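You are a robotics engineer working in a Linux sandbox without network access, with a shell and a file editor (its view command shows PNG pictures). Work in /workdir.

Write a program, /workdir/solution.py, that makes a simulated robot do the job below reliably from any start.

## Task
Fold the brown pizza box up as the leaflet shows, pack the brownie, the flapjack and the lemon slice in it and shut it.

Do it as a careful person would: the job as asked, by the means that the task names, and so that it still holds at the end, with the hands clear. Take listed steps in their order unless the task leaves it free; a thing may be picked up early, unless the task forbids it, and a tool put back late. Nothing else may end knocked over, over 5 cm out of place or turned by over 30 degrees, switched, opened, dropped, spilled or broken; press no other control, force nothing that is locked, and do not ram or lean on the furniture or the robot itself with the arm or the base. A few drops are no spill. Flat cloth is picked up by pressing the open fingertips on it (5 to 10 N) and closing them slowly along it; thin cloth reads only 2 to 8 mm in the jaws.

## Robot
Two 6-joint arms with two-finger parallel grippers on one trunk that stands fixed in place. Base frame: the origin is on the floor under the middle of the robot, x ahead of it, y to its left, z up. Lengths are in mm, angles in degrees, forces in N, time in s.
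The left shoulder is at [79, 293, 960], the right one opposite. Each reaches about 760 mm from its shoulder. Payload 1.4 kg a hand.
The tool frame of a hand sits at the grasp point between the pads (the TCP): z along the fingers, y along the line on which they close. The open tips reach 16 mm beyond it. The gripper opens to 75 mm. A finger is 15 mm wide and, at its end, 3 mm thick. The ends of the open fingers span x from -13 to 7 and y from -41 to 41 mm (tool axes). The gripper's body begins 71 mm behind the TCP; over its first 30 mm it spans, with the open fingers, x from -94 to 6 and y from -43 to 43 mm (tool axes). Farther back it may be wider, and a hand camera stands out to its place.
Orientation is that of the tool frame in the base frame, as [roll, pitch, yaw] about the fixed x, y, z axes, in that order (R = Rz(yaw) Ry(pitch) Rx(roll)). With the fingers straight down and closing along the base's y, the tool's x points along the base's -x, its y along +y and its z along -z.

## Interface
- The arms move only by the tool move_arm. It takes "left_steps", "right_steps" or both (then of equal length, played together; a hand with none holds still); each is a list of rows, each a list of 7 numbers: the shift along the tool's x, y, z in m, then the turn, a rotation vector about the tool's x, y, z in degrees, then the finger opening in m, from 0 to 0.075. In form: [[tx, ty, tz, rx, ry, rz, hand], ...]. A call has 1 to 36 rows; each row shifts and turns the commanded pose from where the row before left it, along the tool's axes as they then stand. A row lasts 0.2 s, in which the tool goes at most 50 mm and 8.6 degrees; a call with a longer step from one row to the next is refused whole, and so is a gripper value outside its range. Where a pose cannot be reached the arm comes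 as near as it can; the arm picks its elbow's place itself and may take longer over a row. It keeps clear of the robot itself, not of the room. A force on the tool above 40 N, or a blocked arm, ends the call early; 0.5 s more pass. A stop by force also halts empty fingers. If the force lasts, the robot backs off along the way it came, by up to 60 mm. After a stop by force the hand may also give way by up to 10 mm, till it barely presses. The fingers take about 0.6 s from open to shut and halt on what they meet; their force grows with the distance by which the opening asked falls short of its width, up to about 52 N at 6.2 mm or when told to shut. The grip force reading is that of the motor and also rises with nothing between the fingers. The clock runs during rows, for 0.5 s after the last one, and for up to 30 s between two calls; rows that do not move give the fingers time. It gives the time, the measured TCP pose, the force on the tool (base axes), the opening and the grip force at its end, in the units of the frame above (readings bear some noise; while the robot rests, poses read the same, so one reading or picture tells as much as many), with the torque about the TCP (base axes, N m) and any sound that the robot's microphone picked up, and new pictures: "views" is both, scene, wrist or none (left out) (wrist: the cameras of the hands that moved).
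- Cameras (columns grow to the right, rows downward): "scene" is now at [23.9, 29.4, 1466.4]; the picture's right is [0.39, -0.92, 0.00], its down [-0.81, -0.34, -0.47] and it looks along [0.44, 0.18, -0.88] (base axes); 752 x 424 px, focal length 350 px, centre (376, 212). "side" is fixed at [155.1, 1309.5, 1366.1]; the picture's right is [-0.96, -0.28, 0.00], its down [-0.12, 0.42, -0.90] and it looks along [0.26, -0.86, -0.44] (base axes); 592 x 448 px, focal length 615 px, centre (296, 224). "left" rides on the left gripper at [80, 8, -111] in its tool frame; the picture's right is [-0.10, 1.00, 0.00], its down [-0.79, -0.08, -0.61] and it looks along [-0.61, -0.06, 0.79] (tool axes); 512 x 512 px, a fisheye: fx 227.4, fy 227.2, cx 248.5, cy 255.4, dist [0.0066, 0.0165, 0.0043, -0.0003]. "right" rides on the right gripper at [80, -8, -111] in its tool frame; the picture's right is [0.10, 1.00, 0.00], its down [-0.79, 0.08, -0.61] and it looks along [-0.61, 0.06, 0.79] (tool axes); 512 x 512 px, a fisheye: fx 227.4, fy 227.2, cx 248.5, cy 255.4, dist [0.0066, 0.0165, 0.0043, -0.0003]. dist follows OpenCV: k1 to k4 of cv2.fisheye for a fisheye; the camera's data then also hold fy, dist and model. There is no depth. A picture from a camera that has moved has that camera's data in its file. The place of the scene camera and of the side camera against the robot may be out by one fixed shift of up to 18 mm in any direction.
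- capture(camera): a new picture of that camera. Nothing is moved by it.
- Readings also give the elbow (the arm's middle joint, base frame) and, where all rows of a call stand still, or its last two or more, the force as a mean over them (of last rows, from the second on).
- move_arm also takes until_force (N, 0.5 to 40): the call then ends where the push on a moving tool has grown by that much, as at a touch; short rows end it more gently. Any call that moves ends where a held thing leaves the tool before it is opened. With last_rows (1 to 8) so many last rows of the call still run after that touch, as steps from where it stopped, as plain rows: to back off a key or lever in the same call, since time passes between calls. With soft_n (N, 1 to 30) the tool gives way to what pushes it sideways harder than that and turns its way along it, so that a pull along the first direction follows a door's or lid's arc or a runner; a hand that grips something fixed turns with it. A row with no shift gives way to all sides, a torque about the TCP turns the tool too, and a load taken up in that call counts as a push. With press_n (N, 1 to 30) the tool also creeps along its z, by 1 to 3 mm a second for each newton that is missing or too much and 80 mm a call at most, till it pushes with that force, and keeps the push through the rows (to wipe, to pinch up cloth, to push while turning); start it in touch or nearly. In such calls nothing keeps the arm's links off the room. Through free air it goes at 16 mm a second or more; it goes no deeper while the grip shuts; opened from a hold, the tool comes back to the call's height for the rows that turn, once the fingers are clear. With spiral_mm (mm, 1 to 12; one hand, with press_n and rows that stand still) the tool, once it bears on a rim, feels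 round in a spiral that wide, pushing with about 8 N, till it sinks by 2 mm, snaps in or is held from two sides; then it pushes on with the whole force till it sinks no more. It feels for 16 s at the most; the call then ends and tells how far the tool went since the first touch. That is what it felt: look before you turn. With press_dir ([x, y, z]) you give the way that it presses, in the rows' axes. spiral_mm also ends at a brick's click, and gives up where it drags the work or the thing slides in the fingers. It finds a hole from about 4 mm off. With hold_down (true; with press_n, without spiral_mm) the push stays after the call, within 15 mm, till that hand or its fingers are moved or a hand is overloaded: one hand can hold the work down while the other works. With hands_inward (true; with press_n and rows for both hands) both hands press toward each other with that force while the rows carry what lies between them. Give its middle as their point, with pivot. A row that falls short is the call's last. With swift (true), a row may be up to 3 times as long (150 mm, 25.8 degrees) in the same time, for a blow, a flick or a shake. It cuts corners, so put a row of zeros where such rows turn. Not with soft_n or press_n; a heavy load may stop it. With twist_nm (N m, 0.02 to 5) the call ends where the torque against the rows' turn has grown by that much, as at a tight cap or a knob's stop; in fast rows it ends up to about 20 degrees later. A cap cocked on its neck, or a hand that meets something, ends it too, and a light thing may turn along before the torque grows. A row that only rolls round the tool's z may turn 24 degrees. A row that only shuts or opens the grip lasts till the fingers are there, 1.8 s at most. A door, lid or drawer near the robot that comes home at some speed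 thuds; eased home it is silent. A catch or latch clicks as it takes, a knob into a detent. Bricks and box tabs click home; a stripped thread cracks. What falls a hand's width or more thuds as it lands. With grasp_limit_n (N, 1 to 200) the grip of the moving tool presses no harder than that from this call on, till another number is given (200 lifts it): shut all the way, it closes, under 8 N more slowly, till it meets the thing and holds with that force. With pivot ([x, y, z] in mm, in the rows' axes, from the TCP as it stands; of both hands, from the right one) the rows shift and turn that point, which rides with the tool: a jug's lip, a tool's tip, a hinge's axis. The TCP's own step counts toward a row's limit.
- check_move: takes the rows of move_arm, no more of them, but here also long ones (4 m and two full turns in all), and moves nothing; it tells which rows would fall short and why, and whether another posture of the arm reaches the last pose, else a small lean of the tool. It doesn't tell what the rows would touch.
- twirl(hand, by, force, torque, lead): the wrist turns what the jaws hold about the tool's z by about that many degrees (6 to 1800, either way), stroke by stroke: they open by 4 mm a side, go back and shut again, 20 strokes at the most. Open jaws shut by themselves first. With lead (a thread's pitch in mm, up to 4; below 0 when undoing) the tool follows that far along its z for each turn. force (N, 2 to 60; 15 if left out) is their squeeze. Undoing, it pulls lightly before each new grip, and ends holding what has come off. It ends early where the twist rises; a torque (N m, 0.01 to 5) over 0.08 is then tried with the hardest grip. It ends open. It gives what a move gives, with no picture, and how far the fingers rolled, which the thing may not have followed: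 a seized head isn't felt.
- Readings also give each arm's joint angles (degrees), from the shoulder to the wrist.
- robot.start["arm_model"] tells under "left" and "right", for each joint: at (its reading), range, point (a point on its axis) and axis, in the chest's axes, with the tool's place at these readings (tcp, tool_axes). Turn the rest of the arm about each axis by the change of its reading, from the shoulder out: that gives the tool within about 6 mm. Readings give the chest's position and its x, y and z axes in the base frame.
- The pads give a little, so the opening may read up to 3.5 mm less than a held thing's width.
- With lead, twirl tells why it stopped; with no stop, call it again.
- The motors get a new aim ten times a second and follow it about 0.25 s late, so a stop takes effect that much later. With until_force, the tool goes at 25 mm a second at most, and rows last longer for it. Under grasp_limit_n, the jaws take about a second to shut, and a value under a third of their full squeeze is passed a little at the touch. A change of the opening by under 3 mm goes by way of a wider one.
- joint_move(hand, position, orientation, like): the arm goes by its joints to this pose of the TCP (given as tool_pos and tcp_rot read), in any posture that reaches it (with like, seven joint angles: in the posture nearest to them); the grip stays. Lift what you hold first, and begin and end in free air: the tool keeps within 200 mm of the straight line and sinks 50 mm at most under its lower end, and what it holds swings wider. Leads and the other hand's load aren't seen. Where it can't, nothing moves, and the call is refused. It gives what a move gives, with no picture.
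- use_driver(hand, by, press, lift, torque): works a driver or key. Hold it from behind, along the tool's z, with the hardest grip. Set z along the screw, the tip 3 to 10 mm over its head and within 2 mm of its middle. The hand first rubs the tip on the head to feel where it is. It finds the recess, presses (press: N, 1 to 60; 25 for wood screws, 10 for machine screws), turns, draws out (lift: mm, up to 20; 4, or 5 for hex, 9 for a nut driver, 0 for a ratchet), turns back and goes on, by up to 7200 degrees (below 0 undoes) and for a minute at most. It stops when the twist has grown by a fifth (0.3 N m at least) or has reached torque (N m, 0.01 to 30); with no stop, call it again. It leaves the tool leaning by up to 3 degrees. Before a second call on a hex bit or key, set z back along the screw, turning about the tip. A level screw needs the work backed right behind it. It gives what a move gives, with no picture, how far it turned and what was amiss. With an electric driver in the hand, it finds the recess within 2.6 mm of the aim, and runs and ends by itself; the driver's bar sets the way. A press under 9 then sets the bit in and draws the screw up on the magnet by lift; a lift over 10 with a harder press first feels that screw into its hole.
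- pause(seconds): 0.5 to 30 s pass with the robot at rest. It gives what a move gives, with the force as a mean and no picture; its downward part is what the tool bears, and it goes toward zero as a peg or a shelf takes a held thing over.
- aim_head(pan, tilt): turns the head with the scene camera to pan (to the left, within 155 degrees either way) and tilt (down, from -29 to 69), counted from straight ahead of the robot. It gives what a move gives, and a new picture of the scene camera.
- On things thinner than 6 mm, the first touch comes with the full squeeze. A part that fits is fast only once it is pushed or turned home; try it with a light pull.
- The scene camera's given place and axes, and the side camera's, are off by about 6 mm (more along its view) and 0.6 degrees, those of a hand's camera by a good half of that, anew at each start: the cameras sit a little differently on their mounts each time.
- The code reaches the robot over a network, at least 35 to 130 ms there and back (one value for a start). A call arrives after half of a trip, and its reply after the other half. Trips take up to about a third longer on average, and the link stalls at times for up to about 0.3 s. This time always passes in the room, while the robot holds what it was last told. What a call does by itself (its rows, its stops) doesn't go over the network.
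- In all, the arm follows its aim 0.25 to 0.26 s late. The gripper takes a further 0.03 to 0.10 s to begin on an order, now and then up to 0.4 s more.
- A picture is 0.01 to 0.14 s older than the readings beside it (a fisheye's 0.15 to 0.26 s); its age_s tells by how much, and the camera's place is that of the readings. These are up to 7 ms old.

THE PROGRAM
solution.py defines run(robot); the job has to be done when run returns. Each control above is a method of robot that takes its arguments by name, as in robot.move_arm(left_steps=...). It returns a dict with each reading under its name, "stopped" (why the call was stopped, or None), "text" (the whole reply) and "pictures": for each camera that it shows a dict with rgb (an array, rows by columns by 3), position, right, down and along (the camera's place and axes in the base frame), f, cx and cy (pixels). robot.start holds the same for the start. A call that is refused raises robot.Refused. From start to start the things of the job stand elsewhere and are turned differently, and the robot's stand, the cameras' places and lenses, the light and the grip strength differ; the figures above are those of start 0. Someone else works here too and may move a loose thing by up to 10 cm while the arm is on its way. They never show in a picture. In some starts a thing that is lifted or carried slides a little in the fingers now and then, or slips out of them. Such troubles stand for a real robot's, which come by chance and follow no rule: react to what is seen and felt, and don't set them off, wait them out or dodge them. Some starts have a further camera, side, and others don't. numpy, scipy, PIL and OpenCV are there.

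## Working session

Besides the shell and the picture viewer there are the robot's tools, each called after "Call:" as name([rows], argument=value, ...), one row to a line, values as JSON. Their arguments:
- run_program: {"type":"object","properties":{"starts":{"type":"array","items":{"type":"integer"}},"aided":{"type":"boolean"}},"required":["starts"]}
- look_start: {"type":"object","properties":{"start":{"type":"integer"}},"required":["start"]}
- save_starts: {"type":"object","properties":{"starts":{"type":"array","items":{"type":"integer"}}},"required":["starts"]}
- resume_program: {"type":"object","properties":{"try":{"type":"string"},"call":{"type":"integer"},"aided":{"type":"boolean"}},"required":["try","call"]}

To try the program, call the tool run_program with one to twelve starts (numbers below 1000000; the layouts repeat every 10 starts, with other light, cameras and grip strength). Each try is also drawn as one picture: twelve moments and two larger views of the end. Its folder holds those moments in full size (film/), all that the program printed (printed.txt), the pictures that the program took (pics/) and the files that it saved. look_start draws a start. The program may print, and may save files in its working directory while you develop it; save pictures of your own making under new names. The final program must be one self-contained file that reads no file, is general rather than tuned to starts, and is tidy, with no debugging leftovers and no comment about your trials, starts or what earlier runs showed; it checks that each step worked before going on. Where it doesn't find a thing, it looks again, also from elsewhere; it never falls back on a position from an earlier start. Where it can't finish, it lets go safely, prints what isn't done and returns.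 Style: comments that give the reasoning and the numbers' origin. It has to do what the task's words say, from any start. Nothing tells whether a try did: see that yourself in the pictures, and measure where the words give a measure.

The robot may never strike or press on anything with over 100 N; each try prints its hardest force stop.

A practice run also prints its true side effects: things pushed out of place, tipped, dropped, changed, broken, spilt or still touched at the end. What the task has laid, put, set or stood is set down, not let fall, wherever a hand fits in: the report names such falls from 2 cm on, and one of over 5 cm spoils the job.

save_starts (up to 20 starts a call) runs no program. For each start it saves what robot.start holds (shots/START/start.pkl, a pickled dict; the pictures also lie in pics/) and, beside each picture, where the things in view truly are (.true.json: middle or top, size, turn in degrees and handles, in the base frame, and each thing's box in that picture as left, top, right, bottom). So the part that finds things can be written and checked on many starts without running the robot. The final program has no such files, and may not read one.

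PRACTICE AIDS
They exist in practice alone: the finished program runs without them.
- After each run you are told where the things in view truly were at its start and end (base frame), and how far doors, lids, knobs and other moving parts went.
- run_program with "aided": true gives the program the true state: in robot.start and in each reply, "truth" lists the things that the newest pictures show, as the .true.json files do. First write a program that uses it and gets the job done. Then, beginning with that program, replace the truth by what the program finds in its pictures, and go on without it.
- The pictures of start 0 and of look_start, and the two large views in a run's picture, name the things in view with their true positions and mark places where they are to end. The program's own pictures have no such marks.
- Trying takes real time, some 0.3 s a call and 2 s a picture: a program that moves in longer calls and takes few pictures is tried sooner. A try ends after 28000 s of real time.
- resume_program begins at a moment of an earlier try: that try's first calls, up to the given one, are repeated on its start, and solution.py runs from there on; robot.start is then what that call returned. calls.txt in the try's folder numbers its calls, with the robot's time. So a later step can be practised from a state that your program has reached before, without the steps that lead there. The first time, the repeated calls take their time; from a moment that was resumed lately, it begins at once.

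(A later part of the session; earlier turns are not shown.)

Call:
run_program(starts=[300,400,401,402,403,404,405,406,407,408,409,411])

```text
start 300: the program ran to its end; ended at 1095 s after 495 calls; force stops 0; side effects: none; picture: runs/090_start300/film.png
truly, at the start (base frame, mm): brown pizza box middle [458.0, 228.0, 741.0], turned -4.0 degrees; brownie middle [405.0, -169.0, 750.0], turned -7.0 degrees; brown pizza box inside top [458.0, 230.0, 743.0], turned -4.0 degrees; flapjack middle [408.0, -67.0, 750.0], turned -80.0 degrees; lemon slice middle [685.0, -143.0, 750.0], turned 64.0 degrees; brown pizza box left front ear middle [332.0, 114.0, 741.0], turned to -0.0 degrees (shut 90.0, open 0.0); brown pizza box left side middle [340.0, 236.0, 741.0], turned to 0.0 degrees (shut 90.0, open 0.0); brown pizza box inner wall middle [446.0, 46.0, 741.0], turned to -0.0 degrees (shut 90.0, open 0.0); brown pizza box front wall middle [450.0, 105.0, 741.0], turned to -0.0 degrees (shut 90.0, open 0.0); brown pizza box wall top middle [448.0, 75.0, 741.0], turned to -0.0 degrees (shut 90.0, open 0.0); brown pizza box left back ear middle [349.0, 358.0, 741.0], turned to 0.0 degrees (shut 90.0, open 0.0); brown pizza box right front ear middle [567.0, 98.0, 741.0], turned to -0.0 degrees (shut 90.0, open 0.0); brown pizza box back wall middle [466.0, 351.0, 741.0], turned to -0.0 degrees (shut 90.0, open 0.0); brown pizza box right side middle [576.0, 220.0, 741.0], turned to 0.0 degrees (shut 90.0, open 0.0); brown pizza box left lid wing middle [367.0, 480.0, 741.0], turned to 0.0 degrees (shut 90.0, open 0.0); brown pizza box right back ear middle [584.0, 342.0, 741.0], turned to 0.0 degrees (shut 90.0, open 0.0)
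truly, at the end (base frame, mm): brown pizza box middle [415.0, 83.0, 741.0], turned 6.0 degrees; brownie middle [403.0, 146.0, 753.0], turned 4.0 degrees; brown pizza box inside top [415.0, 85.0, 743.0], turned 6.0 degrees; flapjack middle [407.0, 106.0, 753.0], turned -176.0 degrees; lemon slice middle [412.0, 45.0, 753.0], turned 7.0 degrees; brown pizza box left back ear middle [343.0, 169.0, 768.0], turned to 89.6 degrees (shut 90.0, open 0.0); brown pizza box back wall middle [404.0, 180.0, 768.0], turned to 89.6 degrees (shut 90.0, open 0.0); brown pizza box right back ear middle [467.0, 183.0, 768.0], turned to 89.6 degrees (shut 90.0, open 0.0); brown pizza box lid middle [415.0, 89.0, 791.0], turned to 92.4 degrees (shut 90.0, open 0.0); brown pizza box left lid wing middle [328.0, 76.0, 770.0], turned to 88.5 degrees (shut 90.0, open 0.0); brown pizza box left side middle [324.0, 73.0, 768.0], turned to 89.5 degrees (shut 90.0, open 0.0); brown pizza box right lid wing middle [502.0, 96.0, 770.0], turned to 89.7 degrees (shut 90.0, open 0.0); brown pizza box right side middle [507.0, 94.0, 768.0], turned to 89.5 degrees (shut 90.0, open 0.0); brown pizza box wall top middle [426.0, -10.0, 795.0], turned to 80.1 degrees (shut 90.0, open 0.0); brown pizza box left front ear middle [364.0, -16.0, 768.0], turned to 89.6 degrees (shut 90.0, open 0.0); brown pizza box lid flap middle [425.0, -2.0, 766.0], turned to 87.7 degrees (shut 90.0, open 0.0)
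truly, parts that move: brown pizza box left front ear turns from 90 (shut) to 0 (open) degrees: -0 at the start, -25.9 to 144.3 on the way, 89.6 at the end; brown pizza box left side turns from 90 (shut) to 0 (open) degrees: 0 at the start, 0 to 145.6 on the way, 89.5 at the end; brown pizza box inner wall turns from 90 (shut) to 0 (open) degrees: -0 at the start, -0 to 109.3 on the way, 99 at the end; brown pizza box front wall turns from 90 (shut) to 0 (open) degrees: -0 at the start, -0.1 to 90.6 on the way, 89.6 at the end; brown pizza box wall top turns from 90 (shut) to 0 (open) degrees: -0 at the start, -0.2 to 97.3 on the way, 80.1 at the end; brown pizza box left back ear turns from 90 (shut) to 0 (open) degrees: 0 at the start, -25.8 to 144.6 on the way, 89.6 at the end; brown pizza box right front ear turns from 90 (shut) to 0 (open) degrees: -0 at the start, -19.4 to 149.7 on the way, 89.6 at the end; brown pizza box back wall turns from 90 (shut) to 0 (open) degrees: -0 at the start, -2.5 to 90.5 on the way, 89.6 at the end
moving the flapjack aside: the fingers did not get the flapjack across its width
The box is folded, packed and shut.

start 400: the program ran to its end; ended at 1088 s after 485 calls; force stops 0; side effects: none; picture: runs/090_start400/film.png
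truly, at the start (base frame, mm): brown pizza box middle [458.0, 228.0, 741.0], turned -4.0 degrees; brownie middle [405.0, -169.0, 750.0], turned -7.0 degrees; brown pizza box inside top [458.0, 230.0, 743.0], turned -4.0 degrees; flapjack middle [408.0, -67.0, 750.0], turned -80.0 degrees; lemon slice middle [685.0, -142.0, 750.0], turned 64.0 degrees; brown pizza box left side middle [340.0, 236.0, 741.0], turned to 0.0 degrees (shut 90.0, open 0.0); brown pizza box left front ear middle [332.0, 114.0, 741.0], turned to -0.0 degrees (shut 90.0, open 0.0); brown pizza box front wall middle [450.0, 105.0, 741.0], turned to -0.0 degrees (shut 90.0, open 0.0); brown pizza box wall top middle [448.0, 75.0, 741.0], turned to -0.0 degrees (shut 90.0, open 0.0); brown pizza box left back ear middle [348.0, 358.0, 741.0], turned to 0.0 degrees (shut 90.0, open 0.0); brown pizza box inner wall middle [446.0, 46.0, 741.0], turned to -0.0 degrees (shut 90.0, open 0.0); brown pizza box back wall middle [466.0, 351.0, 741.0], turned to -0.0 degrees (shut 90.0, open 0.0); brown pizza box right side middle [576.0, 220.0, 741.0], turned to 0.0 degrees (shut 90.0, open 0.0); brown pizza box right front ear middle [567.0, 98.0, 741.0], turned to -0.0 degrees (shut 90.0, open 0.0); brown pizza box right back ear middle [584.0, 342.0, 741.0], turned to 0.0 degrees (shut 90.0, open 0.0); brown pizza box left lid wing middle [367.0, 480.0, 741.0], turned to 0.0 degrees (shut 90.0, open 0.0)
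truly, at the end (base frame, mm): brown pizza box middle [417.0, 87.0, 741.0], turned 6.0 degrees; brownie middle [399.0, 148.0, 753.0], turned 4.0 degrees; brown pizza box inside top [416.0, 89.0, 743.0], turned 6.0 degrees; flapjack middle [405.0, 108.0, 753.0], turned -176.0 degrees; lemon slice middle [415.0, 44.0, 753.0], turned 7.0 degrees; brown pizza box left back ear middle [344.0, 173.0, 768.0], turned to 89.5 degrees (shut 90.0, open 0.0); brown pizza box back wall middle [406.0, 184.0, 768.0], turned to 88.9 degrees (shut 90.0, open 0.0); brown pizza box right back ear middle [468.0, 187.0, 768.0], turned to 89.5 degrees (shut 90.0, open 0.0); brown pizza box lid middle [416.0, 93.0, 791.0], turned to 93.2 degrees (shut 90.0, open 0.0); brown pizza box left lid wing middle [330.0, 81.0, 770.0], turned to 89.5 degrees (shut 90.0, open 0.0); brown pizza box left side middle [326.0, 77.0, 768.0], turned to 89.5 degrees (shut 90.0, open 0.0); brown pizza box right lid wing middle [503.0, 100.0, 770.0], turned to 89.4 degrees (shut 90.0, open 0.0); brown pizza box right side middle [508.0, 98.0, 768.0], turned to 89.5 degrees (shut 90.0, open 0.0); brown pizza box wall top middle [427.0, -6.0, 795.0], turned to 79.9 degrees (shut 90.0, open 0.0); brown pizza box left front ear middle [365.0, -12.0, 768.0], turned to 89.6 degrees (shut 90.0, open 0.0); brown pizza box lid flap middle [426.0, 2.0, 766.0], turned to 86.8 degrees (shut 90.0, open 0.0)
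truly, parts that move: brown pizza box left side turns from 90 (shut) to 0 (open) degrees: 0 at the start, 0 to 143.6 on the way, 89.5 at the end; brown pizza box left front ear turns from 90 (shut) to 0 (open) degrees: -0 at the start, -20.4 to 150.2 on the way, 89.6 at the end; brown pizza box front wall turns from 90 (shut) to 0 (open) degrees: -0 at the start, -0 to 90.6 on the way, 89.6 at the end; brown pizza box wall top turns from 90 (shut) to 0 (open) degrees: -0 at the start, -0.2 to 97.3 on the way, 79.9 at the end; brown pizza box left back ear turns from 90 (shut) to 0 (open) degrees: 0 at the start, -20.3 to 145.9 on the way, 89.5 at the end; brown pizza box inner wall turns from 90 (shut) to 0 (open) degrees: -0 at the start, -0 to 109.6 on the way, 99.2 at the end; brown pizza box back wall turns from 90 (shut) to 0 (open) degrees: -0 at the start, -2.4 to 90.5 on the way, 88.9 at the end; brown pizza box right side turns from 90 (shut) to 0 (open) degrees: 0 at the start, 0 to 142.8 on the way, 89.5 at the end
The box is folded, packed and shut.

start 401: the program ran to its end; ended at 1034 s after 458 calls; force stops 0; side effects: none; picture: runs/090_start401/film.png
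truly, at the start (base frame, mm): brown pizza box middle [496.0, 136.0, 741.0], turned 2.0 degrees; brownie middle [418.0, -224.0, 750.0], turned 92.0 degrees; brown pizza box inside top [496.0, 137.0, 743.0], turned 2.0 degrees; flapjack middle [545.0, -190.0, 750.0], turned 36.0 degrees; lemon slice middle [711.0, -198.0, 750.0], turned 18.0 degrees; brown pizza box left side middle [378.0, 132.0, 741.0], turned to 0.0 degrees (shut 90.0, open 0.0); brown pizza box left front ear middle [381.0, 10.0, 741.0], turned to -0.0 degrees (shut 90.0, open 0.0); brown pizza box left back ear middle [374.0, 255.0, 741.0], turned to 0.0 degrees (shut 90.0, open 0.0); brown pizza box front wall middle [499.0, 13.0, 741.0], turned to -0.0 degrees (shut 90.0, open 0.0); brown pizza box wall top middle [500.0, -17.0, 741.0], turned to -0.0 degrees (shut 90.0, open 0.0); brown pizza box back wall middle [492.0, 259.0, 741.0], turned to -0.0 degrees (shut 90.0, open 0.0); brown pizza box inner wall middle [501.0, -47.0, 741.0], turned to -0.0 degrees (shut 90.0, open 0.0); brown pizza box left lid wing middle [381.0, 377.0, 741.0], turned to 0.0 degrees (shut 90.0, open 0.0); brown pizza box right side middle [614.0, 139.0, 741.0], turned to 0.0 degrees (shut 90.0, open 0.0); brown pizza box lid middle [489.0, 377.0, 741.0], turned to 0.0 degrees (shut 90.0, open 0.0); brown pizza box right front ear middle [617.0, 17.0, 741.0], turned to -0.0 degrees (shut 90.0, open 0.0)
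truly, at the end (base frame, mm): brown pizza box middle [446.0, 84.0, 741.0], turned 5.0 degrees; brownie middle [429.0, 144.0, 753.0], turned 3.0 degrees; brown pizza box inside top [445.0, 86.0, 743.0], turned 5.0 degrees; flapjack middle [429.0, 104.0, 753.0], turned 3.0 degrees; lemon slice middle [433.0, 44.0, 753.0], turned 5.0 degrees; brown pizza box left back ear middle [375.0, 171.0, 768.0], turned to 90.4 degrees (shut 90.0, open 0.0); brown pizza box back wall middle [436.0, 181.0, 768.0], turned to 88.8 degrees (shut 90.0, open 0.0); brown pizza box lid middle [445.0, 91.0, 791.0], turned to 93.3 degrees (shut 90.0, open 0.0); brown pizza box right back ear middle [499.0, 183.0, 768.0], turned to 89.5 degrees (shut 90.0, open 0.0); brown pizza box left lid wing middle [358.0, 80.0, 770.0], turned to 89.1 degrees (shut 90.0, open 0.0); brown pizza box left side middle [354.0, 76.0, 768.0], turned to 89.6 degrees (shut 90.0, open 0.0); brown pizza box right lid wing middle [532.0, 96.0, 770.0], turned to 88.9 degrees (shut 90.0, open 0.0); brown pizza box right side middle [537.0, 93.0, 768.0], turned to 89.5 degrees (shut 90.0, open 0.0); brown pizza box wall top middle [454.0, -9.0, 795.0], turned to 80.1 degrees (shut 90.0, open 0.0); brown pizza box left front ear middle [392.0, -14.0, 768.0], turned to 89.6 degrees (shut 90.0, open 0.0); brown pizza box lid flap middle [454.0, -1.0, 766.0], turned to 86.7 degrees (shut 90.0, open 0.0)
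truly, parts that move: brown pizza box left side turns from 90 (shut) to 0 (open) degrees: 0 at the start, 0 to 143.5 on the way, 89.6 at the end; brown pizza box left front ear turns from 90 (shut) to 0 (open) degrees: -0 at the start, -20.1 to 151.1 on the way, 89.6 at the end; brown pizza box left back ear turns from 90 (shut) to 0 (open) degrees: 0 at the start, -20.1 to 158.8 on the way, 90.4 at the end; brown pizza box front wall turns from 90 (shut) to 0 (open) degrees: -0 at the start, -0.1 to 90.5 on the way, 89.6 at the end; brown pizza box wall top turns from 90 (shut) to 0 (open) degrees: -0 at the start, -0.4 to 97.7 on the way, 80.1 at the end; brown pizza box back wall turns from 90 (shut) to 0 (open) degrees: -0 at the start, -1.6 to 90.5 on the way, 88.8 at the end; brown pizza box inner wall turns from 90 (shut) to 0 (open) degrees: -0 at the start, -0 to 107.7 on the way, 99 at the end; brown pizza box left lid wing turns from 90 (shut) to 0 (open) degrees: 0 at the start, -0.3 to 151.1 on the way, 89.1 at the end
The box is folded, packed and shut.

start 402: the program ran to its end; ended at 1039 s after 464 calls; force stops 0; side effects: none; picture: runs/090_start402/film.png
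truly, at the start (base frame, mm): brown pizza box middle [497.0, 46.0, 741.0], turned 17.0 degrees; brownie middle [374.0, -317.0, 750.0], turned 42.0 degrees; brown pizza box inside top [497.0, 48.0, 743.0], turned 17.0 degrees; flapjack middle [518.0, -269.0, 750.0], turned 28.0 degrees; lemon slice middle [666.0, -298.0, 750.0], turned 90.0 degrees; brown pizza box left back ear middle [349.0, 129.0, 741.0], turned to 0.0 degrees (shut 90.0, open 0.0); brown pizza box left side middle [384.0, 12.0, 741.0], turned to 0.0 degrees (shut 90.0, open 0.0); brown pizza box left front ear middle [420.0, -105.0, 741.0], turned to -0.0 degrees (shut 90.0, open 0.0); brown pizza box left lid wing middle [324.0, 249.0, 741.0], turned to 0.0 degrees (shut 90.0, open 0.0); brown pizza box back wall middle [462.0, 164.0, 741.0], turned to -0.0 degrees (shut 90.0, open 0.0); brown pizza box lid middle [428.0, 277.0, 741.0], turned to 0.0 degrees (shut 90.0, open 0.0); brown pizza box inner wall middle [550.0, -129.0, 741.0], turned to -0.0 degrees (shut 90.0, open 0.0); brown pizza box wall top middle [541.0, -101.0, 741.0], turned to -0.0 degrees (shut 90.0, open 0.0); brown pizza box front wall middle [533.0, -72.0, 741.0], turned to -0.0 degrees (shut 90.0, open 0.0); brown pizza box right back ear middle [575.0, 197.0, 741.0], turned to 0.0 degrees (shut 90.0, open 0.0); brown pizza box right side middle [611.0, 80.0, 741.0], turned to 0.0 degrees (shut 90.0, open 0.0)
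truly, at the end (base frame, mm): brown pizza box middle [430.0, 82.0, 741.0], turned 5.0 degrees; brownie middle [424.0, 101.0, 753.0], turned 2.0 degrees; brown pizza box inside top [430.0, 84.0, 743.0], turned 5.0 degrees; flapjack middle [422.0, 144.0, 753.0], turned 3.0 degrees; lemon slice middle [427.0, 44.0, 753.0], turned 4.0 degrees; brown pizza box left back ear middle [359.0, 169.0, 768.0], turned to 89.5 degrees (shut 90.0, open 0.0); brown pizza box back wall middle [421.0, 179.0, 768.0], turned to 88.9 degrees (shut 90.0, open 0.0); brown pizza box right back ear middle [484.0, 181.0, 768.0], turned to 89.5 degrees (shut 90.0, open 0.0); brown pizza box lid middle [430.0, 88.0, 791.0], turned to 93.1 degrees (shut 90.0, open 0.0); brown pizza box left lid wing middle [343.0, 77.0, 770.0], turned to 89.5 degrees (shut 90.0, open 0.0); brown pizza box left side middle [339.0, 74.0, 768.0], turned to 89.5 degrees (shut 90.0, open 0.0); brown pizza box right lid wing middle [517.0, 94.0, 770.0], turned to 89.5 degrees (shut 90.0, open 0.0); brown pizza box right side middle [522.0, 91.0, 768.0], turned to 89.5 degrees (shut 90.0, open 0.0); brown pizza box wall top middle [439.0, -11.0, 795.0], turned to 79.3 degrees (shut 90.0, open 0.0); brown pizza box left front ear middle [377.0, -17.0, 768.0], turned to 89.6 degrees (shut 90.0, open 0.0); brown pizza box lid flap middle [438.0, -3.0, 766.0], turned to 86.9 degrees (shut 90.0, open 0.0)
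truly, parts that move: brown pizza box left back ear turns from 90 (shut) to 0 (open) degrees: 0 at the start, -21.2 to 147.6 on the way, 89.5 at the end; brown pizza box left side turns from 90 (shut) to 0 (open) degrees: 0 at the start, 0 to 143.9 on the way, 89.5 at the end; brown pizza box left front ear turns from 90 (shut) to 0 (open) degrees: -0 at the start, -21.3 to 141.3 on the way, 89.6 at the end; brown pizza box left lid wing turns from 90 (shut) to 0 (open) degrees: 0 at the start, -0.4 to 151.3 on the way, 89.5 at the end; brown pizza box back wall turns from 90 (shut) to 0 (open) degrees: -0 at the start, -2.4 to 90.5 on the way, 88.9 at the end; brown pizza box lid turns from 90 (shut) to 0 (open) degrees: 0 at the start, -1.2 to 93.1 on the way, 93.1 at the end; brown pizza box inner wall turns from 90 (shut) to 0 (open) degrees: -0 at the start, -0 to 109.7 on the way, 99.8 at the end; brown pizza box wall top turns from 90 (shut) to 0 (open) degrees: -0 at the start, -0.3 to 97.1 on the way, 79.3 at the end
The box is folded, packed and shut.

start 403: the program ran to its end; ended at 1027 s after 451 calls; force stops 0; side effects: none; picture: runs/090_start403/film.png
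truly, at the start (base frame, mm): brown pizza box middle [457.0, 71.0, 741.0], turned 22.0 degrees; brownie middle [300.0, -272.0, 750.0], turned 165.0 degrees; brown pizza box inside top [456.0, 73.0, 743.0], turned 22.0 degrees; flapjack middle [467.0, -188.0, 750.0], turned -166.0 degrees; lemon slice middle [460.0, -303.0, 750.0], turned -168.0 degrees; brown pizza box left back ear middle [301.0, 140.0, 741.0], turned to 0.0 degrees (shut 90.0, open 0.0); brown pizza box left side middle [348.0, 26.0, 741.0], turned to 0.0 degrees (shut 90.0, open 0.0); brown pizza box left front ear middle [394.0, -87.0, 741.0], turned to -0.0 degrees (shut 90.0, open 0.0); brown pizza box back wall middle [410.0, 185.0, 741.0], turned to -0.0 degrees (shut 90.0, open 0.0); brown pizza box left lid wing middle [264.0, 257.0, 741.0], turned to 0.0 degrees (shut 90.0, open 0.0); brown pizza box inner wall middle [526.0, -98.0, 741.0], turned to -0.0 degrees (shut 90.0, open 0.0); brown pizza box lid middle [365.0, 294.0, 741.0], turned to 0.0 degrees (shut 90.0, open 0.0); brown pizza box wall top middle [515.0, -70.0, 741.0], turned to -0.0 degrees (shut 90.0, open 0.0); brown pizza box front wall middle [504.0, -43.0, 741.0], turned to -0.0 degrees (shut 90.0, open 0.0); brown pizza box right back ear middle [520.0, 230.0, 741.0], turned to 0.0 degrees (shut 90.0, open 0.0); brown pizza box right side middle [566.0, 116.0, 741.0], turned to 0.0 degrees (shut 90.0, open 0.0)
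truly, at the end (base frame, mm): brown pizza box middle [428.0, 81.0, 741.0], turned 5.0 degrees; brownie middle [425.0, 40.0, 753.0], turned -176.0 degrees; brown pizza box inside top [427.0, 83.0, 743.0], turned 5.0 degrees; flapjack middle [416.0, 141.0, 753.0], turned -178.0 degrees; lemon slice middle [419.0, 100.0, 753.0], turned -178.0 degrees; brown pizza box left back ear middle [358.0, 169.0, 768.0], turned to 89.6 degrees (shut 90.0, open 0.0); brown pizza box back wall middle [420.0, 177.0, 768.0], turned to 89.9 degrees (shut 90.0, open 0.0); brown pizza box right back ear middle [482.0, 179.0, 768.0], turned to 89.6 degrees (shut 90.0, open 0.0); brown pizza box lid middle [427.0, 86.0, 791.0], turned to 92.1 degrees (shut 90.0, open 0.0); brown pizza box left lid wing middle [340.0, 76.0, 770.0], turned to 89.3 degrees (shut 90.0, open 0.0); brown pizza box left side middle [336.0, 74.0, 768.0], turned to 89.5 degrees (shut 90.0, open 0.0); brown pizza box right lid wing middle [514.0, 90.0, 770.0], turned to 90.3 degrees (shut 90.0, open 0.0); brown pizza box right side middle [519.0, 88.0, 768.0], turned to 89.5 degrees (shut 90.0, open 0.0); brown pizza box wall top middle [435.0, -12.0, 795.0], turned to 80.2 degrees (shut 90.0, open 0.0); brown pizza box left front ear middle [373.0, -17.0, 768.0], turned to 89.6 degrees (shut 90.0, open 0.0); brown pizza box lid flap middle [434.0, -5.0, 766.0], turned to 88.1 degrees (shut 90.0, open 0.0)
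truly, parts that move: brown pizza box left back ear turns from 90 (shut) to 0 (open) degrees: 0 at the start, -17.9 to 151.3 on the way, 89.6 at the end; brown pizza box left side turns from 90 (shut) to 0 (open) degrees: 0 at the start, 0 to 142.7 on the way, 89.5 at the end; brown pizza box left front ear turns from 90 (shut) to 0 (open) degrees: -0 at the start, -17.9 to 150.4 on the way, 89.6 at the end; brown pizza box back wall turns from 90 (shut) to 0 (open) degrees: -0 at the start, -2.5 to 90.5 on the way, 89.9 at the end; brown pizza box left lid wing turns from 90 (shut) to 0 (open) degrees: 0 at the start, -1 to 150.6 on the way, 89.3 at the end; brown pizza box inner wall turns from 90 (shut) to 0 (open) degrees: -0 at the start, -0 to 108.4 on the way, 98.9 at the end; brown pizza box lid turns from 90 (shut) to 0 (open) degrees: 0 at the start, -1.3 to 92.1 on the way, 92.1 at the end; brown pizza box wall top turns from 90 (shut) to 0 (open) degrees: -0 at the start, -0.2 to 98.3 on the way, 80.2 at the end
The box is folded, packed and shut.

start 404: the program ran to its end; ended at 1051 s after 454 calls; force stops 0; side effects: none; picture: runs/090_start404/film.png
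truly, at the start (base frame, mm): brown pizza box middle [389.0, 133.0, 741.0], turned -11.0 degrees; brownie middle [327.0, -165.0, 750.0], turned 137.0 degrees; brown pizza box inside top [389.0, 135.0, 743.0], turned -11.0 degrees; flapjack middle [475.0, -177.0, 750.0], turned 128.0 degrees; lemon slice middle [594.0, -144.0, 750.0], turned 126.0 degrees; brown pizza box left side middle [273.0, 156.0, 741.0], turned to 0.0 degrees (shut 90.0, open 0.0); brown pizza box inner wall middle [353.0, -46.0, 741.0], turned to -0.0 degrees (shut 90.0, open 0.0); brown pizza box left front ear middle [249.0, 35.0, 741.0], turned to -0.0 degrees (shut 90.0, open 0.0); brown pizza box wall top middle [359.0, -17.0, 741.0], turned to -0.0 degrees (shut 90.0, open 0.0); brown pizza box front wall middle [365.0, 12.0, 741.0], turned to -0.0 degrees (shut 90.0, open 0.0); brown pizza box left back ear middle [296.0, 276.0, 741.0], turned to 0.0 degrees (shut 90.0, open 0.0); brown pizza box back wall middle [412.0, 254.0, 741.0], turned to -0.0 degrees (shut 90.0, open 0.0); brown pizza box right front ear middle [481.0, -10.0, 741.0], turned to -0.0 degrees (shut 90.0, open 0.0); brown pizza box right side middle [505.0, 110.0, 741.0], turned to 0.0 degrees (shut 90.0, open 0.0); brown pizza box right back ear middle [528.0, 230.0, 741.0], turned to 0.0 degrees (shut 90.0, open 0.0); brown pizza box left lid wing middle [330.0, 394.0, 741.0], turned to 0.0 degrees (shut 90.0, open 0.0)
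truly, at the end (base frame, mm): brown pizza box middle [420.0, 82.0, 741.0], turned 5.0 degrees; brownie middle [417.0, 102.0, 753.0], turned -180.0 degrees; brown pizza box inside top [420.0, 83.0, 743.0], turned 5.0 degrees; flapjack middle [410.0, 143.0, 753.0], turned 179.0 degrees; lemon slice middle [414.0, 43.0, 753.0], turned -175.0 degrees; brown pizza box left back ear middle [350.0, 170.0, 768.0], turned to 89.6 degrees (shut 90.0, open 0.0); brown pizza box back wall middle [412.0, 178.0, 768.0], turned to 89.5 degrees (shut 90.0, open 0.0); brown pizza box right back ear middle [475.0, 180.0, 768.0], turned to 89.6 degrees (shut 90.0, open 0.0); brown pizza box lid middle [420.0, 87.0, 791.0], turned to 92.5 degrees (shut 90.0, open 0.0); brown pizza box left lid wing middle [333.0, 77.0, 770.0], turned to 89.1 degrees (shut 90.0, open 0.0); brown pizza box left side middle [329.0, 74.0, 768.0], turned to 89.5 degrees (shut 90.0, open 0.0); brown pizza box right lid wing middle [507.0, 92.0, 770.0], turned to 89.7 degrees (shut 90.0, open 0.0); brown pizza box right side middle [512.0, 89.0, 768.0], turned to 89.5 degrees (shut 90.0, open 0.0); brown pizza box wall top middle [428.0, -11.0, 795.0], turned to 81.4 degrees (shut 90.0, open 0.0); brown pizza box left front ear middle [366.0, -16.0, 768.0], turned to 89.6 degrees (shut 90.0, open 0.0); brown pizza box lid flap middle [428.0, -4.0, 766.0], turned to 87.6 degrees (shut 90.0, open 0.0)
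truly, parts that move: brown pizza box left side turns from 90 (shut) to 0 (open) degrees: 0 at the start, 0 to 144.6 on the way, 89.5 at the end; brown pizza box inner wall turns from 90 (shut) to 0 (open) degrees: -0 at the start, -0 to 109.9 on the way, 97.7 at the end; brown pizza box left front ear turns from 90 (shut) to 0 (open) degrees: -0 at the start, -23.3 to 149.9 on the way, 89.6 at the end; brown pizza box wall top turns from 90 (shut) to 0 (open) degrees: -0 at the start, -0.2 to 98.1 on the way, 81.4 at the end; brown pizza box front wall turns from 90 (shut) to 0 (open) degrees: -0 at the start, -0.1 to 90.6 on the way, 89.5 at the end; brown pizza box left back ear turns from 90 (shut) to 0 (open) degrees: 0 at the start, -23.3 to 155.3 on the way, 89.6 at the end; brown pizza box back wall turns from 90 (shut) to 0 (open) degrees: -0 at the start, -2.5 to 90.5 on the way, 89.5 at the end; brown pizza box right front ear turns from 90 (shut) to 0 (open) degrees: -0 at the start, -15.8 to 150.3 on the way, 89.6 at the end
The box is folded, packed and shut.

start 405: the program ran to its end; ended at 1111 s after 502 calls; force stops 0; side effects: none; picture: runs/090_start405/film.png
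truly, at the start (base frame, mm): brown pizza box middle [479.0, 292.0, 741.0], turned 21.0 degrees; brownie middle [408.0, -150.0, 750.0], turned -4.0 degrees; brown pizza box inside top [479.0, 294.0, 743.0], turned 21.0 degrees; flapjack middle [396.0, -24.0, 750.0], turned -55.0 degrees; lemon slice middle [528.0, -44.0, 750.0], turned 160.0 degrees; brown pizza box left side middle [369.0, 250.0, 741.0], turned to 0.0 degrees (shut 90.0, open 0.0); brown pizza box left back ear middle [325.0, 365.0, 741.0], turned to 0.0 degrees (shut 90.0, open 0.0); brown pizza box left front ear middle [413.0, 136.0, 741.0], turned to -0.0 degrees (shut 90.0, open 0.0); brown pizza box back wall middle [435.0, 407.0, 741.0], turned to -0.0 degrees (shut 90.0, open 0.0); brown pizza box front wall middle [523.0, 177.0, 741.0], turned to -0.0 degrees (shut 90.0, open 0.0); brown pizza box wall top middle [534.0, 149.0, 741.0], turned to -0.0 degrees (shut 90.0, open 0.0); brown pizza box left lid wing middle [291.0, 482.0, 741.0], turned to 0.0 degrees (shut 90.0, open 0.0); brown pizza box inner wall middle [544.0, 122.0, 741.0], turned to -0.0 degrees (shut 90.0, open 0.0); brown pizza box right side middle [590.0, 334.0, 741.0], turned to 0.0 degrees (shut 90.0, open 0.0); brown pizza box lid middle [393.0, 518.0, 741.0], turned to 0.0 degrees (shut 90.0, open 0.0); brown pizza box right back ear middle [546.0, 449.0, 741.0], turned to 0.0 degrees (shut 90.0, open 0.0)
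truly, at the end (base frame, mm): brown pizza box middle [426.0, 85.0, 741.0], turned 4.0 degrees; brownie middle [418.0, 45.0, 753.0], turned 3.0 degrees; brown pizza box inside top [426.0, 87.0, 743.0], turned 4.0 degrees; flapjack middle [417.0, 104.0, 753.0], turned -178.0 degrees; lemon slice middle [415.0, 144.0, 753.0], turned -179.0 degrees; brown pizza box left back ear middle [357.0, 173.0, 768.0], turned to 89.6 degrees (shut 90.0, open 0.0); brown pizza box back wall middle [419.0, 182.0, 768.0], turned to 89.5 degrees (shut 90.0, open 0.0); brown pizza box right back ear middle [481.0, 183.0, 768.0], turned to 89.6 degrees (shut 90.0, open 0.0); brown pizza box lid middle [426.0, 90.0, 791.0], turned to 92.6 degrees (shut 90.0, open 0.0); brown pizza box left lid wing middle [339.0, 81.0, 770.0], turned to 89.1 degrees (shut 90.0, open 0.0); brown pizza box left side middle [335.0, 78.0, 768.0], turned to 89.5 degrees (shut 90.0, open 0.0); brown pizza box right lid wing middle [513.0, 94.0, 770.0], turned to 89.2 degrees (shut 90.0, open 0.0); brown pizza box right side middle [518.0, 92.0, 768.0], turned to 89.5 degrees (shut 90.0, open 0.0); brown pizza box wall top middle [433.0, -8.0, 795.0], turned to 81.0 degrees (shut 90.0, open 0.0); brown pizza box left front ear middle [371.0, -13.0, 768.0], turned to 89.6 degrees (shut 90.0, open 0.0); brown pizza box lid flap middle [433.0, -1.0, 766.0], turned to 87.5 degrees (shut 90.0, open 0.0)
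truly, parts that move: brown pizza box left side turns from 90 (shut) to 0 (open) degrees: 0 at the start, 0 to 145.3 on the way, 89.5 at the end; brown pizza box left back ear turns from 90 (shut) to 0 (open) degrees: 0 at the start, -25.1 to 143.9 on the way, 89.6 at the end; brown pizza box left front ear turns from 90 (shut) to 0 (open) degrees: -0 at the start, -25.2 to 147.9 on the way, 89.6 at the end; brown pizza box back wall turns from 90 (shut) to 0 (open) degrees: -0 at the start, -1.3 to 90.5 on the way, 89.5 at the end; brown pizza box front wall turns from 90 (shut) to 0 (open) degrees: -0 at the start, -0.2 to 90.5 on the way, 89.5 at the end; brown pizza box wall top turns from 90 (shut) to 0 (open) degrees: -0 at the start, -0.3 to 97.2 on the way, 81 at the end; brown pizza box left lid wing turns from 90 (shut) to 0 (open) degrees: 0 at the start, -0.9 to 151.1 on the way, 89.1 at the end; brown pizza box inner wall turns from 90 (shut) to 0 (open) degrees: -0 at the start, -0 to 108.6 on the way, 98.2 at the end
The box is folded, packed and shut.

start 406: the program ran to its end; ended at 1022 s after 450 calls; force stops 0; side effects: none; picture: runs/090_start406/film.png
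truly, at the start (base frame, mm): brown pizza box middle [492.0, 44.0, 741.0], turned 18.0 degrees; brownie middle [371.0, -211.0, 750.0], turned 83.0 degrees; brown pizza box inside top [492.0, 46.0, 743.0], turned 18.0 degrees; flapjack middle [484.0, -273.0, 750.0], turned -77.0 degrees; lemon slice middle [611.0, -240.0, 750.0], turned 16.0 degrees; brown pizza box left back ear middle [342.0, 124.0, 741.0], turned to 0.0 degrees (shut 90.0, open 0.0); brown pizza box left side middle [380.0, 7.0, 741.0], turned to 0.0 degrees (shut 90.0, open 0.0); brown pizza box back wall middle [454.0, 161.0, 741.0], turned to -0.0 degrees (shut 90.0, open 0.0); brown pizza box left lid wing middle [314.0, 243.0, 741.0], turned to 0.0 degrees (shut 90.0, open 0.0); brown pizza box left front ear middle [418.0, -109.0, 741.0], turned to -0.0 degrees (shut 90.0, open 0.0); brown pizza box lid middle [417.0, 273.0, 741.0], turned to 0.0 degrees (shut 90.0, open 0.0); brown pizza box front wall middle [531.0, -73.0, 741.0], turned to -0.0 degrees (shut 90.0, open 0.0); brown pizza box right back ear middle [567.0, 197.0, 741.0], turned to 0.0 degrees (shut 90.0, open 0.0); brown pizza box inner wall middle [549.0, -130.0, 741.0], turned to -0.0 degrees (shut 90.0, open 0.0); brown pizza box wall top middle [540.0, -102.0, 741.0], turned to -0.0 degrees (shut 90.0, open 0.0); brown pizza box right side middle [605.0, 81.0, 741.0], turned to 0.0 degrees (shut 90.0, open 0.0)
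truly, at the end (base frame, mm): brown pizza box middle [431.0, 94.0, 741.0], turned 6.0 degrees; brownie middle [421.0, 156.0, 753.0], turned 3.0 degrees; brown pizza box inside top [431.0, 96.0, 743.0], turned 6.0 degrees; flapjack middle [424.0, 115.0, 753.0], turned 3.0 degrees; lemon slice middle [426.0, 53.0, 753.0], turned 6.0 degrees; brown pizza box left back ear middle [360.0, 181.0, 768.0], turned to 89.6 degrees (shut 90.0, open 0.0); brown pizza box back wall middle [421.0, 190.0, 768.0], turned to 89.6 degrees (shut 90.0, open 0.0); brown pizza box right back ear middle [484.0, 193.0, 768.0], turned to 89.6 degrees (shut 90.0, open 0.0); brown pizza box lid middle [431.0, 99.0, 791.0], turned to 92.5 degrees (shut 90.0, open 0.0); brown pizza box left lid wing middle [344.0, 88.0, 770.0], turned to 89.6 degrees (shut 90.0, open 0.0); brown pizza box left side middle [340.0, 85.0, 768.0], turned to 89.5 degrees (shut 90.0, open 0.0); brown pizza box right lid wing middle [518.0, 105.0, 770.0], turned to 89.6 degrees (shut 90.0, open 0.0); brown pizza box right side middle [522.0, 103.0, 768.0], turned to 89.5 degrees (shut 90.0, open 0.0); brown pizza box wall top middle [441.0, 1.0, 795.0], turned to 79.8 degrees (shut 90.0, open 0.0); brown pizza box left front ear middle [379.0, -5.0, 768.0], turned to 89.6 degrees (shut 90.0, open 0.0); brown pizza box lid flap middle [440.0, 8.0, 766.0], turned to 87.7 degrees (shut 90.0, open 0.0)
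truly, parts that move: brown pizza box left back ear turns from 90 (shut) to 0 (open) degrees: 0 at the start, -11.2 to 152.8 on the way, 89.6 at the end; brown pizza box left side turns from 90 (shut) to 0 (open) degrees: 0 at the start, 0 to 140.1 on the way, 89.5 at the end; brown pizza box back wall turns from 90 (shut) to 0 (open) degrees: -0 at the start, -2.4 to 90.5 on the way, 89.6 at the end; brown pizza box left lid wing turns from 90 (shut) to 0 (open) degrees: 0 at the start, -0.4 to 151.1 on the way, 89.6 at the end; brown pizza box left front ear turns from 90 (shut) to 0 (open) degrees: -0 at the start, -11.3 to 145.8 on the way, 89.6 at the end; brown pizza box lid turns from 90 (shut) to 0 (open) degrees: 0 at the start, -1.2 to 92.5 on the way, 92.5 at the end; brown pizza box front wall turns from 90 (shut) to 0 (open) degrees: -0 at the start, -0.1 to 90.6 on the way, 89.6 at the end; brown pizza box right back ear turns from 90 (shut) to 0 (open) degrees: 0 at the start, -22.3 to 142.7 on the way, 89.6 at the end
The box is folded, packed and shut.

start 407: the program ran to its end; ended at 1123 s after 499 calls; force stops 0; side effects: none; picture: runs/090_start407/film.png
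truly, at the start (base frame, mm): brown pizza box middle [444.0, 280.0, 741.0], turned 12.0 degrees; brownie middle [331.0, -145.0, 750.0], turned -84.0 degrees; brown pizza box inside top [444.0, 282.0, 743.0], turned 12.0 degrees; flapjack middle [580.0, -145.0, 750.0], turned -82.0 degrees; lemon slice middle [432.0, -47.0, 750.0], turned 159.0 degrees; brown pizza box left side middle [329.0, 255.0, 741.0], turned to 0.0 degrees (shut 90.0, open 0.0); brown pizza box left front ear middle [355.0, 136.0, 741.0], turned to -0.0 degrees (shut 90.0, open 0.0); brown pizza box left back ear middle [303.0, 375.0, 741.0], turned to 0.0 degrees (shut 90.0, open 0.0); brown pizza box front wall middle [470.0, 160.0, 741.0], turned to -0.0 degrees (shut 90.0, open 0.0); brown pizza box wall top middle [476.0, 130.0, 741.0], turned to -0.0 degrees (shut 90.0, open 0.0); brown pizza box back wall middle [419.0, 401.0, 741.0], turned to -0.0 degrees (shut 90.0, open 0.0); brown pizza box inner wall middle [483.0, 102.0, 741.0], turned to -0.0 degrees (shut 90.0, open 0.0); brown pizza box right side middle [560.0, 305.0, 741.0], turned to 0.0 degrees (shut 90.0, open 0.0); brown pizza box left lid wing middle [288.0, 497.0, 741.0], turned to 0.0 degrees (shut 90.0, open 0.0); brown pizza box right front ear middle [585.0, 185.0, 741.0], turned to -0.0 degrees (shut 90.0, open 0.0); brown pizza box right back ear middle [534.0, 425.0, 741.0], turned to 0.0 degrees (shut 90.0, open 0.0)
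truly, at the end (base frame, mm): brown pizza box middle [416.0, 86.0, 741.0], turned 5.0 degrees; brownie middle [411.0, 105.0, 753.0], turned 177.0 degrees; brown pizza box inside top [416.0, 87.0, 743.0], turned 5.0 degrees; flapjack middle [412.0, 45.0, 753.0], turned -175.0 degrees; lemon slice middle [409.0, 149.0, 753.0], turned -178.0 degrees; brown pizza box left back ear middle [345.0, 173.0, 768.0], turned to 89.6 degrees (shut 90.0, open 0.0); brown pizza box back wall middle [407.0, 182.0, 768.0], turned to 89.8 degrees (shut 90.0, open 0.0); brown pizza box right back ear middle [470.0, 184.0, 768.0], turned to 89.6 degrees (shut 90.0, open 0.0); brown pizza box lid middle [416.0, 91.0, 791.0], turned to 92.2 degrees (shut 90.0, open 0.0); brown pizza box left lid wing middle [329.0, 80.0, 770.0], turned to 89.6 degrees (shut 90.0, open 0.0); brown pizza box left side middle [325.0, 77.0, 768.0], turned to 89.5 degrees (shut 90.0, open 0.0); brown pizza box right lid wing middle [503.0, 96.0, 770.0], turned to 89.2 degrees (shut 90.0, open 0.0); brown pizza box right side middle [508.0, 94.0, 768.0], turned to 89.5 degrees (shut 90.0, open 0.0); brown pizza box wall top middle [425.0, -8.0, 795.0], turned to 81.9 degrees (shut 90.0, open 0.0); brown pizza box left front ear middle [363.0, -13.0, 768.0], turned to 89.6 degrees (shut 90.0, open 0.0); brown pizza box lid flap middle [425.0, 0.0, 766.0], turned to 88.0 degrees (shut 90.0, open 0.0)
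truly, parts that move: brown pizza box left side turns from 90 (shut) to 0 (open) degrees: 0 at the start, 0 to 143.2 on the way, 89.5 at the end; brown pizza box left front ear turns from 90 (shut) to 0 (open) degrees: -0 at the start, -19.3 to 140 on the way, 89.6 at the end; brown pizza box left back ear turns from 90 (shut) to 0 (open) degrees: 0 at the start, -19.3 to 149.8 on the way, 89.6 at the end; brown pizza box front wall turns from 90 (shut) to 0 (open) degrees: -0 at the start, -0.1 to 90.8 on the way, 89.5 at the end; brown pizza box wall top turns from 90 (shut) to 0 (open) degrees: -0 at the start, -0.2 to 97 on the way, 81.9 at the end; brown pizza box back wall turns from 90 (shut) to 0 (open) degrees: -0 at the start, -2.5 to 90.5 on the way, 89.8 at the end; brown pizza box inner wall turns from 90 (shut) to 0 (open) degrees: -0 at the start, -1.5 to 110.5 on the way, 97.2 at the end; brown pizza box right side turns from 90 (shut) to 0 (open) degrees: 0 at the start, 0 to 142.7 on the way, 89.5 at the end
The box is folded, packed and shut.

start 408: the program ran to its end; ended at 1122 s after 501 calls; force stops 0; side effects: none; picture: runs/090_start408/film.png
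truly, at the start (base frame, mm): brown pizza box middle [457.0, 251.0, 741.0], turned -16.0 degrees; brownie middle [398.0, -256.0, 750.0], turned -160.0 degrees; brown pizza box inside top [458.0, 253.0, 743.0], turned -16.0 degrees; flapjack middle [479.0, -40.0, 750.0], turned 124.0 degrees; lemon slice middle [634.0, -75.0, 750.0], turned -105.0 degrees; brown pizza box left front ear middle [309.0, 167.0, 741.0], turned to -0.0 degrees (shut 90.0, open 0.0); brown pizza box left side middle [344.0, 285.0, 741.0], turned to 0.0 degrees (shut 90.0, open 0.0); brown pizza box front wall middle [422.0, 133.0, 741.0], turned to -0.0 degrees (shut 90.0, open 0.0); brown pizza box wall top middle [414.0, 104.0, 741.0], turned to -0.0 degrees (shut 90.0, open 0.0); brown pizza box inner wall middle [405.0, 76.0, 741.0], turned to -0.0 degrees (shut 90.0, open 0.0); brown pizza box left back ear middle [379.0, 402.0, 741.0], turned to 0.0 degrees (shut 90.0, open 0.0); brown pizza box back wall middle [492.0, 369.0, 741.0], turned to -0.0 degrees (shut 90.0, open 0.0); brown pizza box right front ear middle [535.0, 100.0, 741.0], turned to -0.0 degrees (shut 90.0, open 0.0); brown pizza box right side middle [570.0, 218.0, 741.0], turned to 0.0 degrees (shut 90.0, open 0.0); brown pizza box right back ear middle [605.0, 335.0, 741.0], turned to 0.0 degrees (shut 90.0, open 0.0); brown pizza box left lid wing middle [423.0, 517.0, 741.0], turned to 0.0 degrees (shut 90.0, open 0.0)
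truly, at the end (base frame, mm): brown pizza box middle [410.0, 71.0, 741.0], turned 5.0 degrees; brownie middle [396.0, 132.0, 753.0], turned -178.0 degrees; brown pizza box inside top [410.0, 73.0, 743.0], turned 5.0 degrees; flapjack middle [401.0, 92.0, 753.0], turned -178.0 degrees; lemon slice middle [400.0, 35.0, 753.0], turned -175.0 degrees; brown pizza box left back ear middle [340.0, 159.0, 768.0], turned to 89.4 degrees (shut 90.0, open 0.0); brown pizza box back wall middle [402.0, 169.0, 768.0], turned to 87.2 degrees (shut 90.0, open 0.0); brown pizza box lid middle [409.0, 79.0, 804.0], turned to 87.0 degrees (shut 90.0, open 0.0); brown pizza box right back ear middle [465.0, 169.0, 768.0], turned to 89.4 degrees (shut 90.0, open 0.0); brown pizza box left lid wing middle [323.0, 67.0, 783.0], turned to 89.2 degrees (shut 90.0, open 0.0); brown pizza box left side middle [318.0, 64.0, 768.0], turned to 89.2 degrees (shut 90.0, open 0.0); brown pizza box right lid wing middle [496.0, 81.0, 783.0], turned to 89.5 degrees (shut 90.0, open 0.0); brown pizza box right side middle [501.0, 79.0, 768.0], turned to 89.2 degrees (shut 90.0, open 0.0); brown pizza box lid flap middle [417.0, -13.0, 791.0], turned to 90.9 degrees (shut 90.0, open 0.0); brown pizza box wall top middle [417.0, -22.0, 794.0], turned to 90.5 degrees (shut 90.0, open 0.0); brown pizza box left front ear middle [355.0, -27.0, 768.0], turned to 89.6 degrees (shut 90.0, open 0.0)
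truly, parts that move: brown pizza box left front ear turns from 90 (shut) to 0 (open) degrees: -0 at the start, -20.4 to 151.2 on the way, 89.6 at the end; brown pizza box left side turns from 90 (shut) to 0 (open) degrees: 0 at the start, 0 to 143.6 on the way, 89.2 at the end; brown pizza box front wall turns from 90 (shut) to 0 (open) degrees: -0 at the start, -0.1 to 90.7 on the way, 89.5 at the end; brown pizza box wall top turns from 90 (shut) to 0 (open) degrees: -0 at the start, -0.4 to 98.3 on the way, 90.5 at the end; brown pizza box inner wall turns from 90 (shut) to 0 (open) degrees: -0 at the start, -0 to 108.6 on the way, 88.7 at the end; brown pizza box left back ear turns from 90 (shut) to 0 (open) degrees: 0 at the start, -20.4 to 151.9 on the way, 89.4 at the end; brown pizza box back wall turns from 90 (shut) to 0 (open) degrees: -0 at the start, -1.4 to 90.5 on the way, 87.2 at the end; brown pizza box right front ear turns from 90 (shut) to 0 (open) degrees: -0 at the start, -20.9 to 146.3 on the way, 89.6 at the end
The box is folded, packed and shut.

start 409: the program ran to its end; ended at 1151 s after 517 calls; force stops 0; side effects: none; picture: runs/090_start409/film.png
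truly, at the start (base frame, mm): brown pizza box middle [522.0, 115.0, 741.0], turned 9.0 degrees; brownie middle [409.0, -139.0, 750.0], turned -82.0 degrees; brown pizza box inside top [521.0, 116.0, 743.0], turned 9.0 degrees; flapjack middle [564.0, -153.0, 750.0], turned -129.0 degrees; lemon slice middle [704.0, -135.0, 750.0], turned -87.0 degrees; brown pizza box left side middle [405.0, 96.0, 741.0], turned to 0.0 degrees (shut 90.0, open 0.0); brown pizza box left back ear middle [386.0, 217.0, 741.0], turned to 0.0 degrees (shut 90.0, open 0.0); brown pizza box left front ear middle [425.0, -25.0, 741.0], turned to -0.0 degrees (shut 90.0, open 0.0); brown pizza box back wall middle [502.0, 236.0, 741.0], turned to -0.0 degrees (shut 90.0, open 0.0); brown pizza box left lid wing middle [376.0, 339.0, 741.0], turned to 0.0 degrees (shut 90.0, open 0.0); brown pizza box front wall middle [542.0, -7.0, 741.0], turned to -0.0 degrees (shut 90.0, open 0.0); brown pizza box wall top middle [546.0, -36.0, 741.0], turned to -0.0 degrees (shut 90.0, open 0.0); brown pizza box lid middle [483.0, 353.0, 741.0], turned to 0.0 degrees (shut 90.0, open 0.0); brown pizza box inner wall middle [551.0, -65.0, 741.0], turned to -0.0 degrees (shut 90.0, open 0.0); brown pizza box right side middle [638.0, 134.0, 741.0], turned to 0.0 degrees (shut 90.0, open 0.0); brown pizza box right back ear middle [619.0, 255.0, 741.0], turned to 0.0 degrees (shut 90.0, open 0.0)
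truly, at the end (base frame, mm): brown pizza box middle [425.0, 86.0, 741.0], turned 5.0 degrees; brownie middle [414.0, 145.0, 753.0], turned -180.0 degrees; brown pizza box inside top [425.0, 87.0, 743.0], turned 5.0 degrees; flapjack middle [413.0, 105.0, 753.0], turned -180.0 degrees; lemon slice middle [419.0, 45.0, 753.0], turned -176.0 degrees; brown pizza box left back ear middle [355.0, 174.0, 768.0], turned to 89.6 degrees (shut 90.0, open 0.0); brown pizza box back wall middle [417.0, 182.0, 768.0], turned to 89.1 degrees (shut 90.0, open 0.0); brown pizza box right back ear middle [480.0, 184.0, 768.0], turned to 89.6 degrees (shut 90.0, open 0.0); brown pizza box lid middle [425.0, 91.0, 791.0], turned to 93.0 degrees (shut 90.0, open 0.0); brown pizza box left lid wing middle [338.0, 81.0, 770.0], turned to 89.2 degrees (shut 90.0, open 0.0); brown pizza box left side middle [334.0, 78.0, 768.0], turned to 89.5 degrees (shut 90.0, open 0.0); brown pizza box right lid wing middle [512.0, 96.0, 770.0], turned to 88.8 degrees (shut 90.0, open 0.0); brown pizza box right side middle [517.0, 93.0, 768.0], turned to 89.5 degrees (shut 90.0, open 0.0); brown pizza box wall top middle [433.0, -8.0, 795.0], turned to 78.8 degrees (shut 90.0, open 0.0); brown pizza box left front ear middle [371.0, -13.0, 768.0], turned to 89.6 degrees (shut 90.0, open 0.0); brown pizza box lid flap middle [432.0, 0.0, 766.0], turned to 87.1 degrees (shut 90.0, open 0.0)
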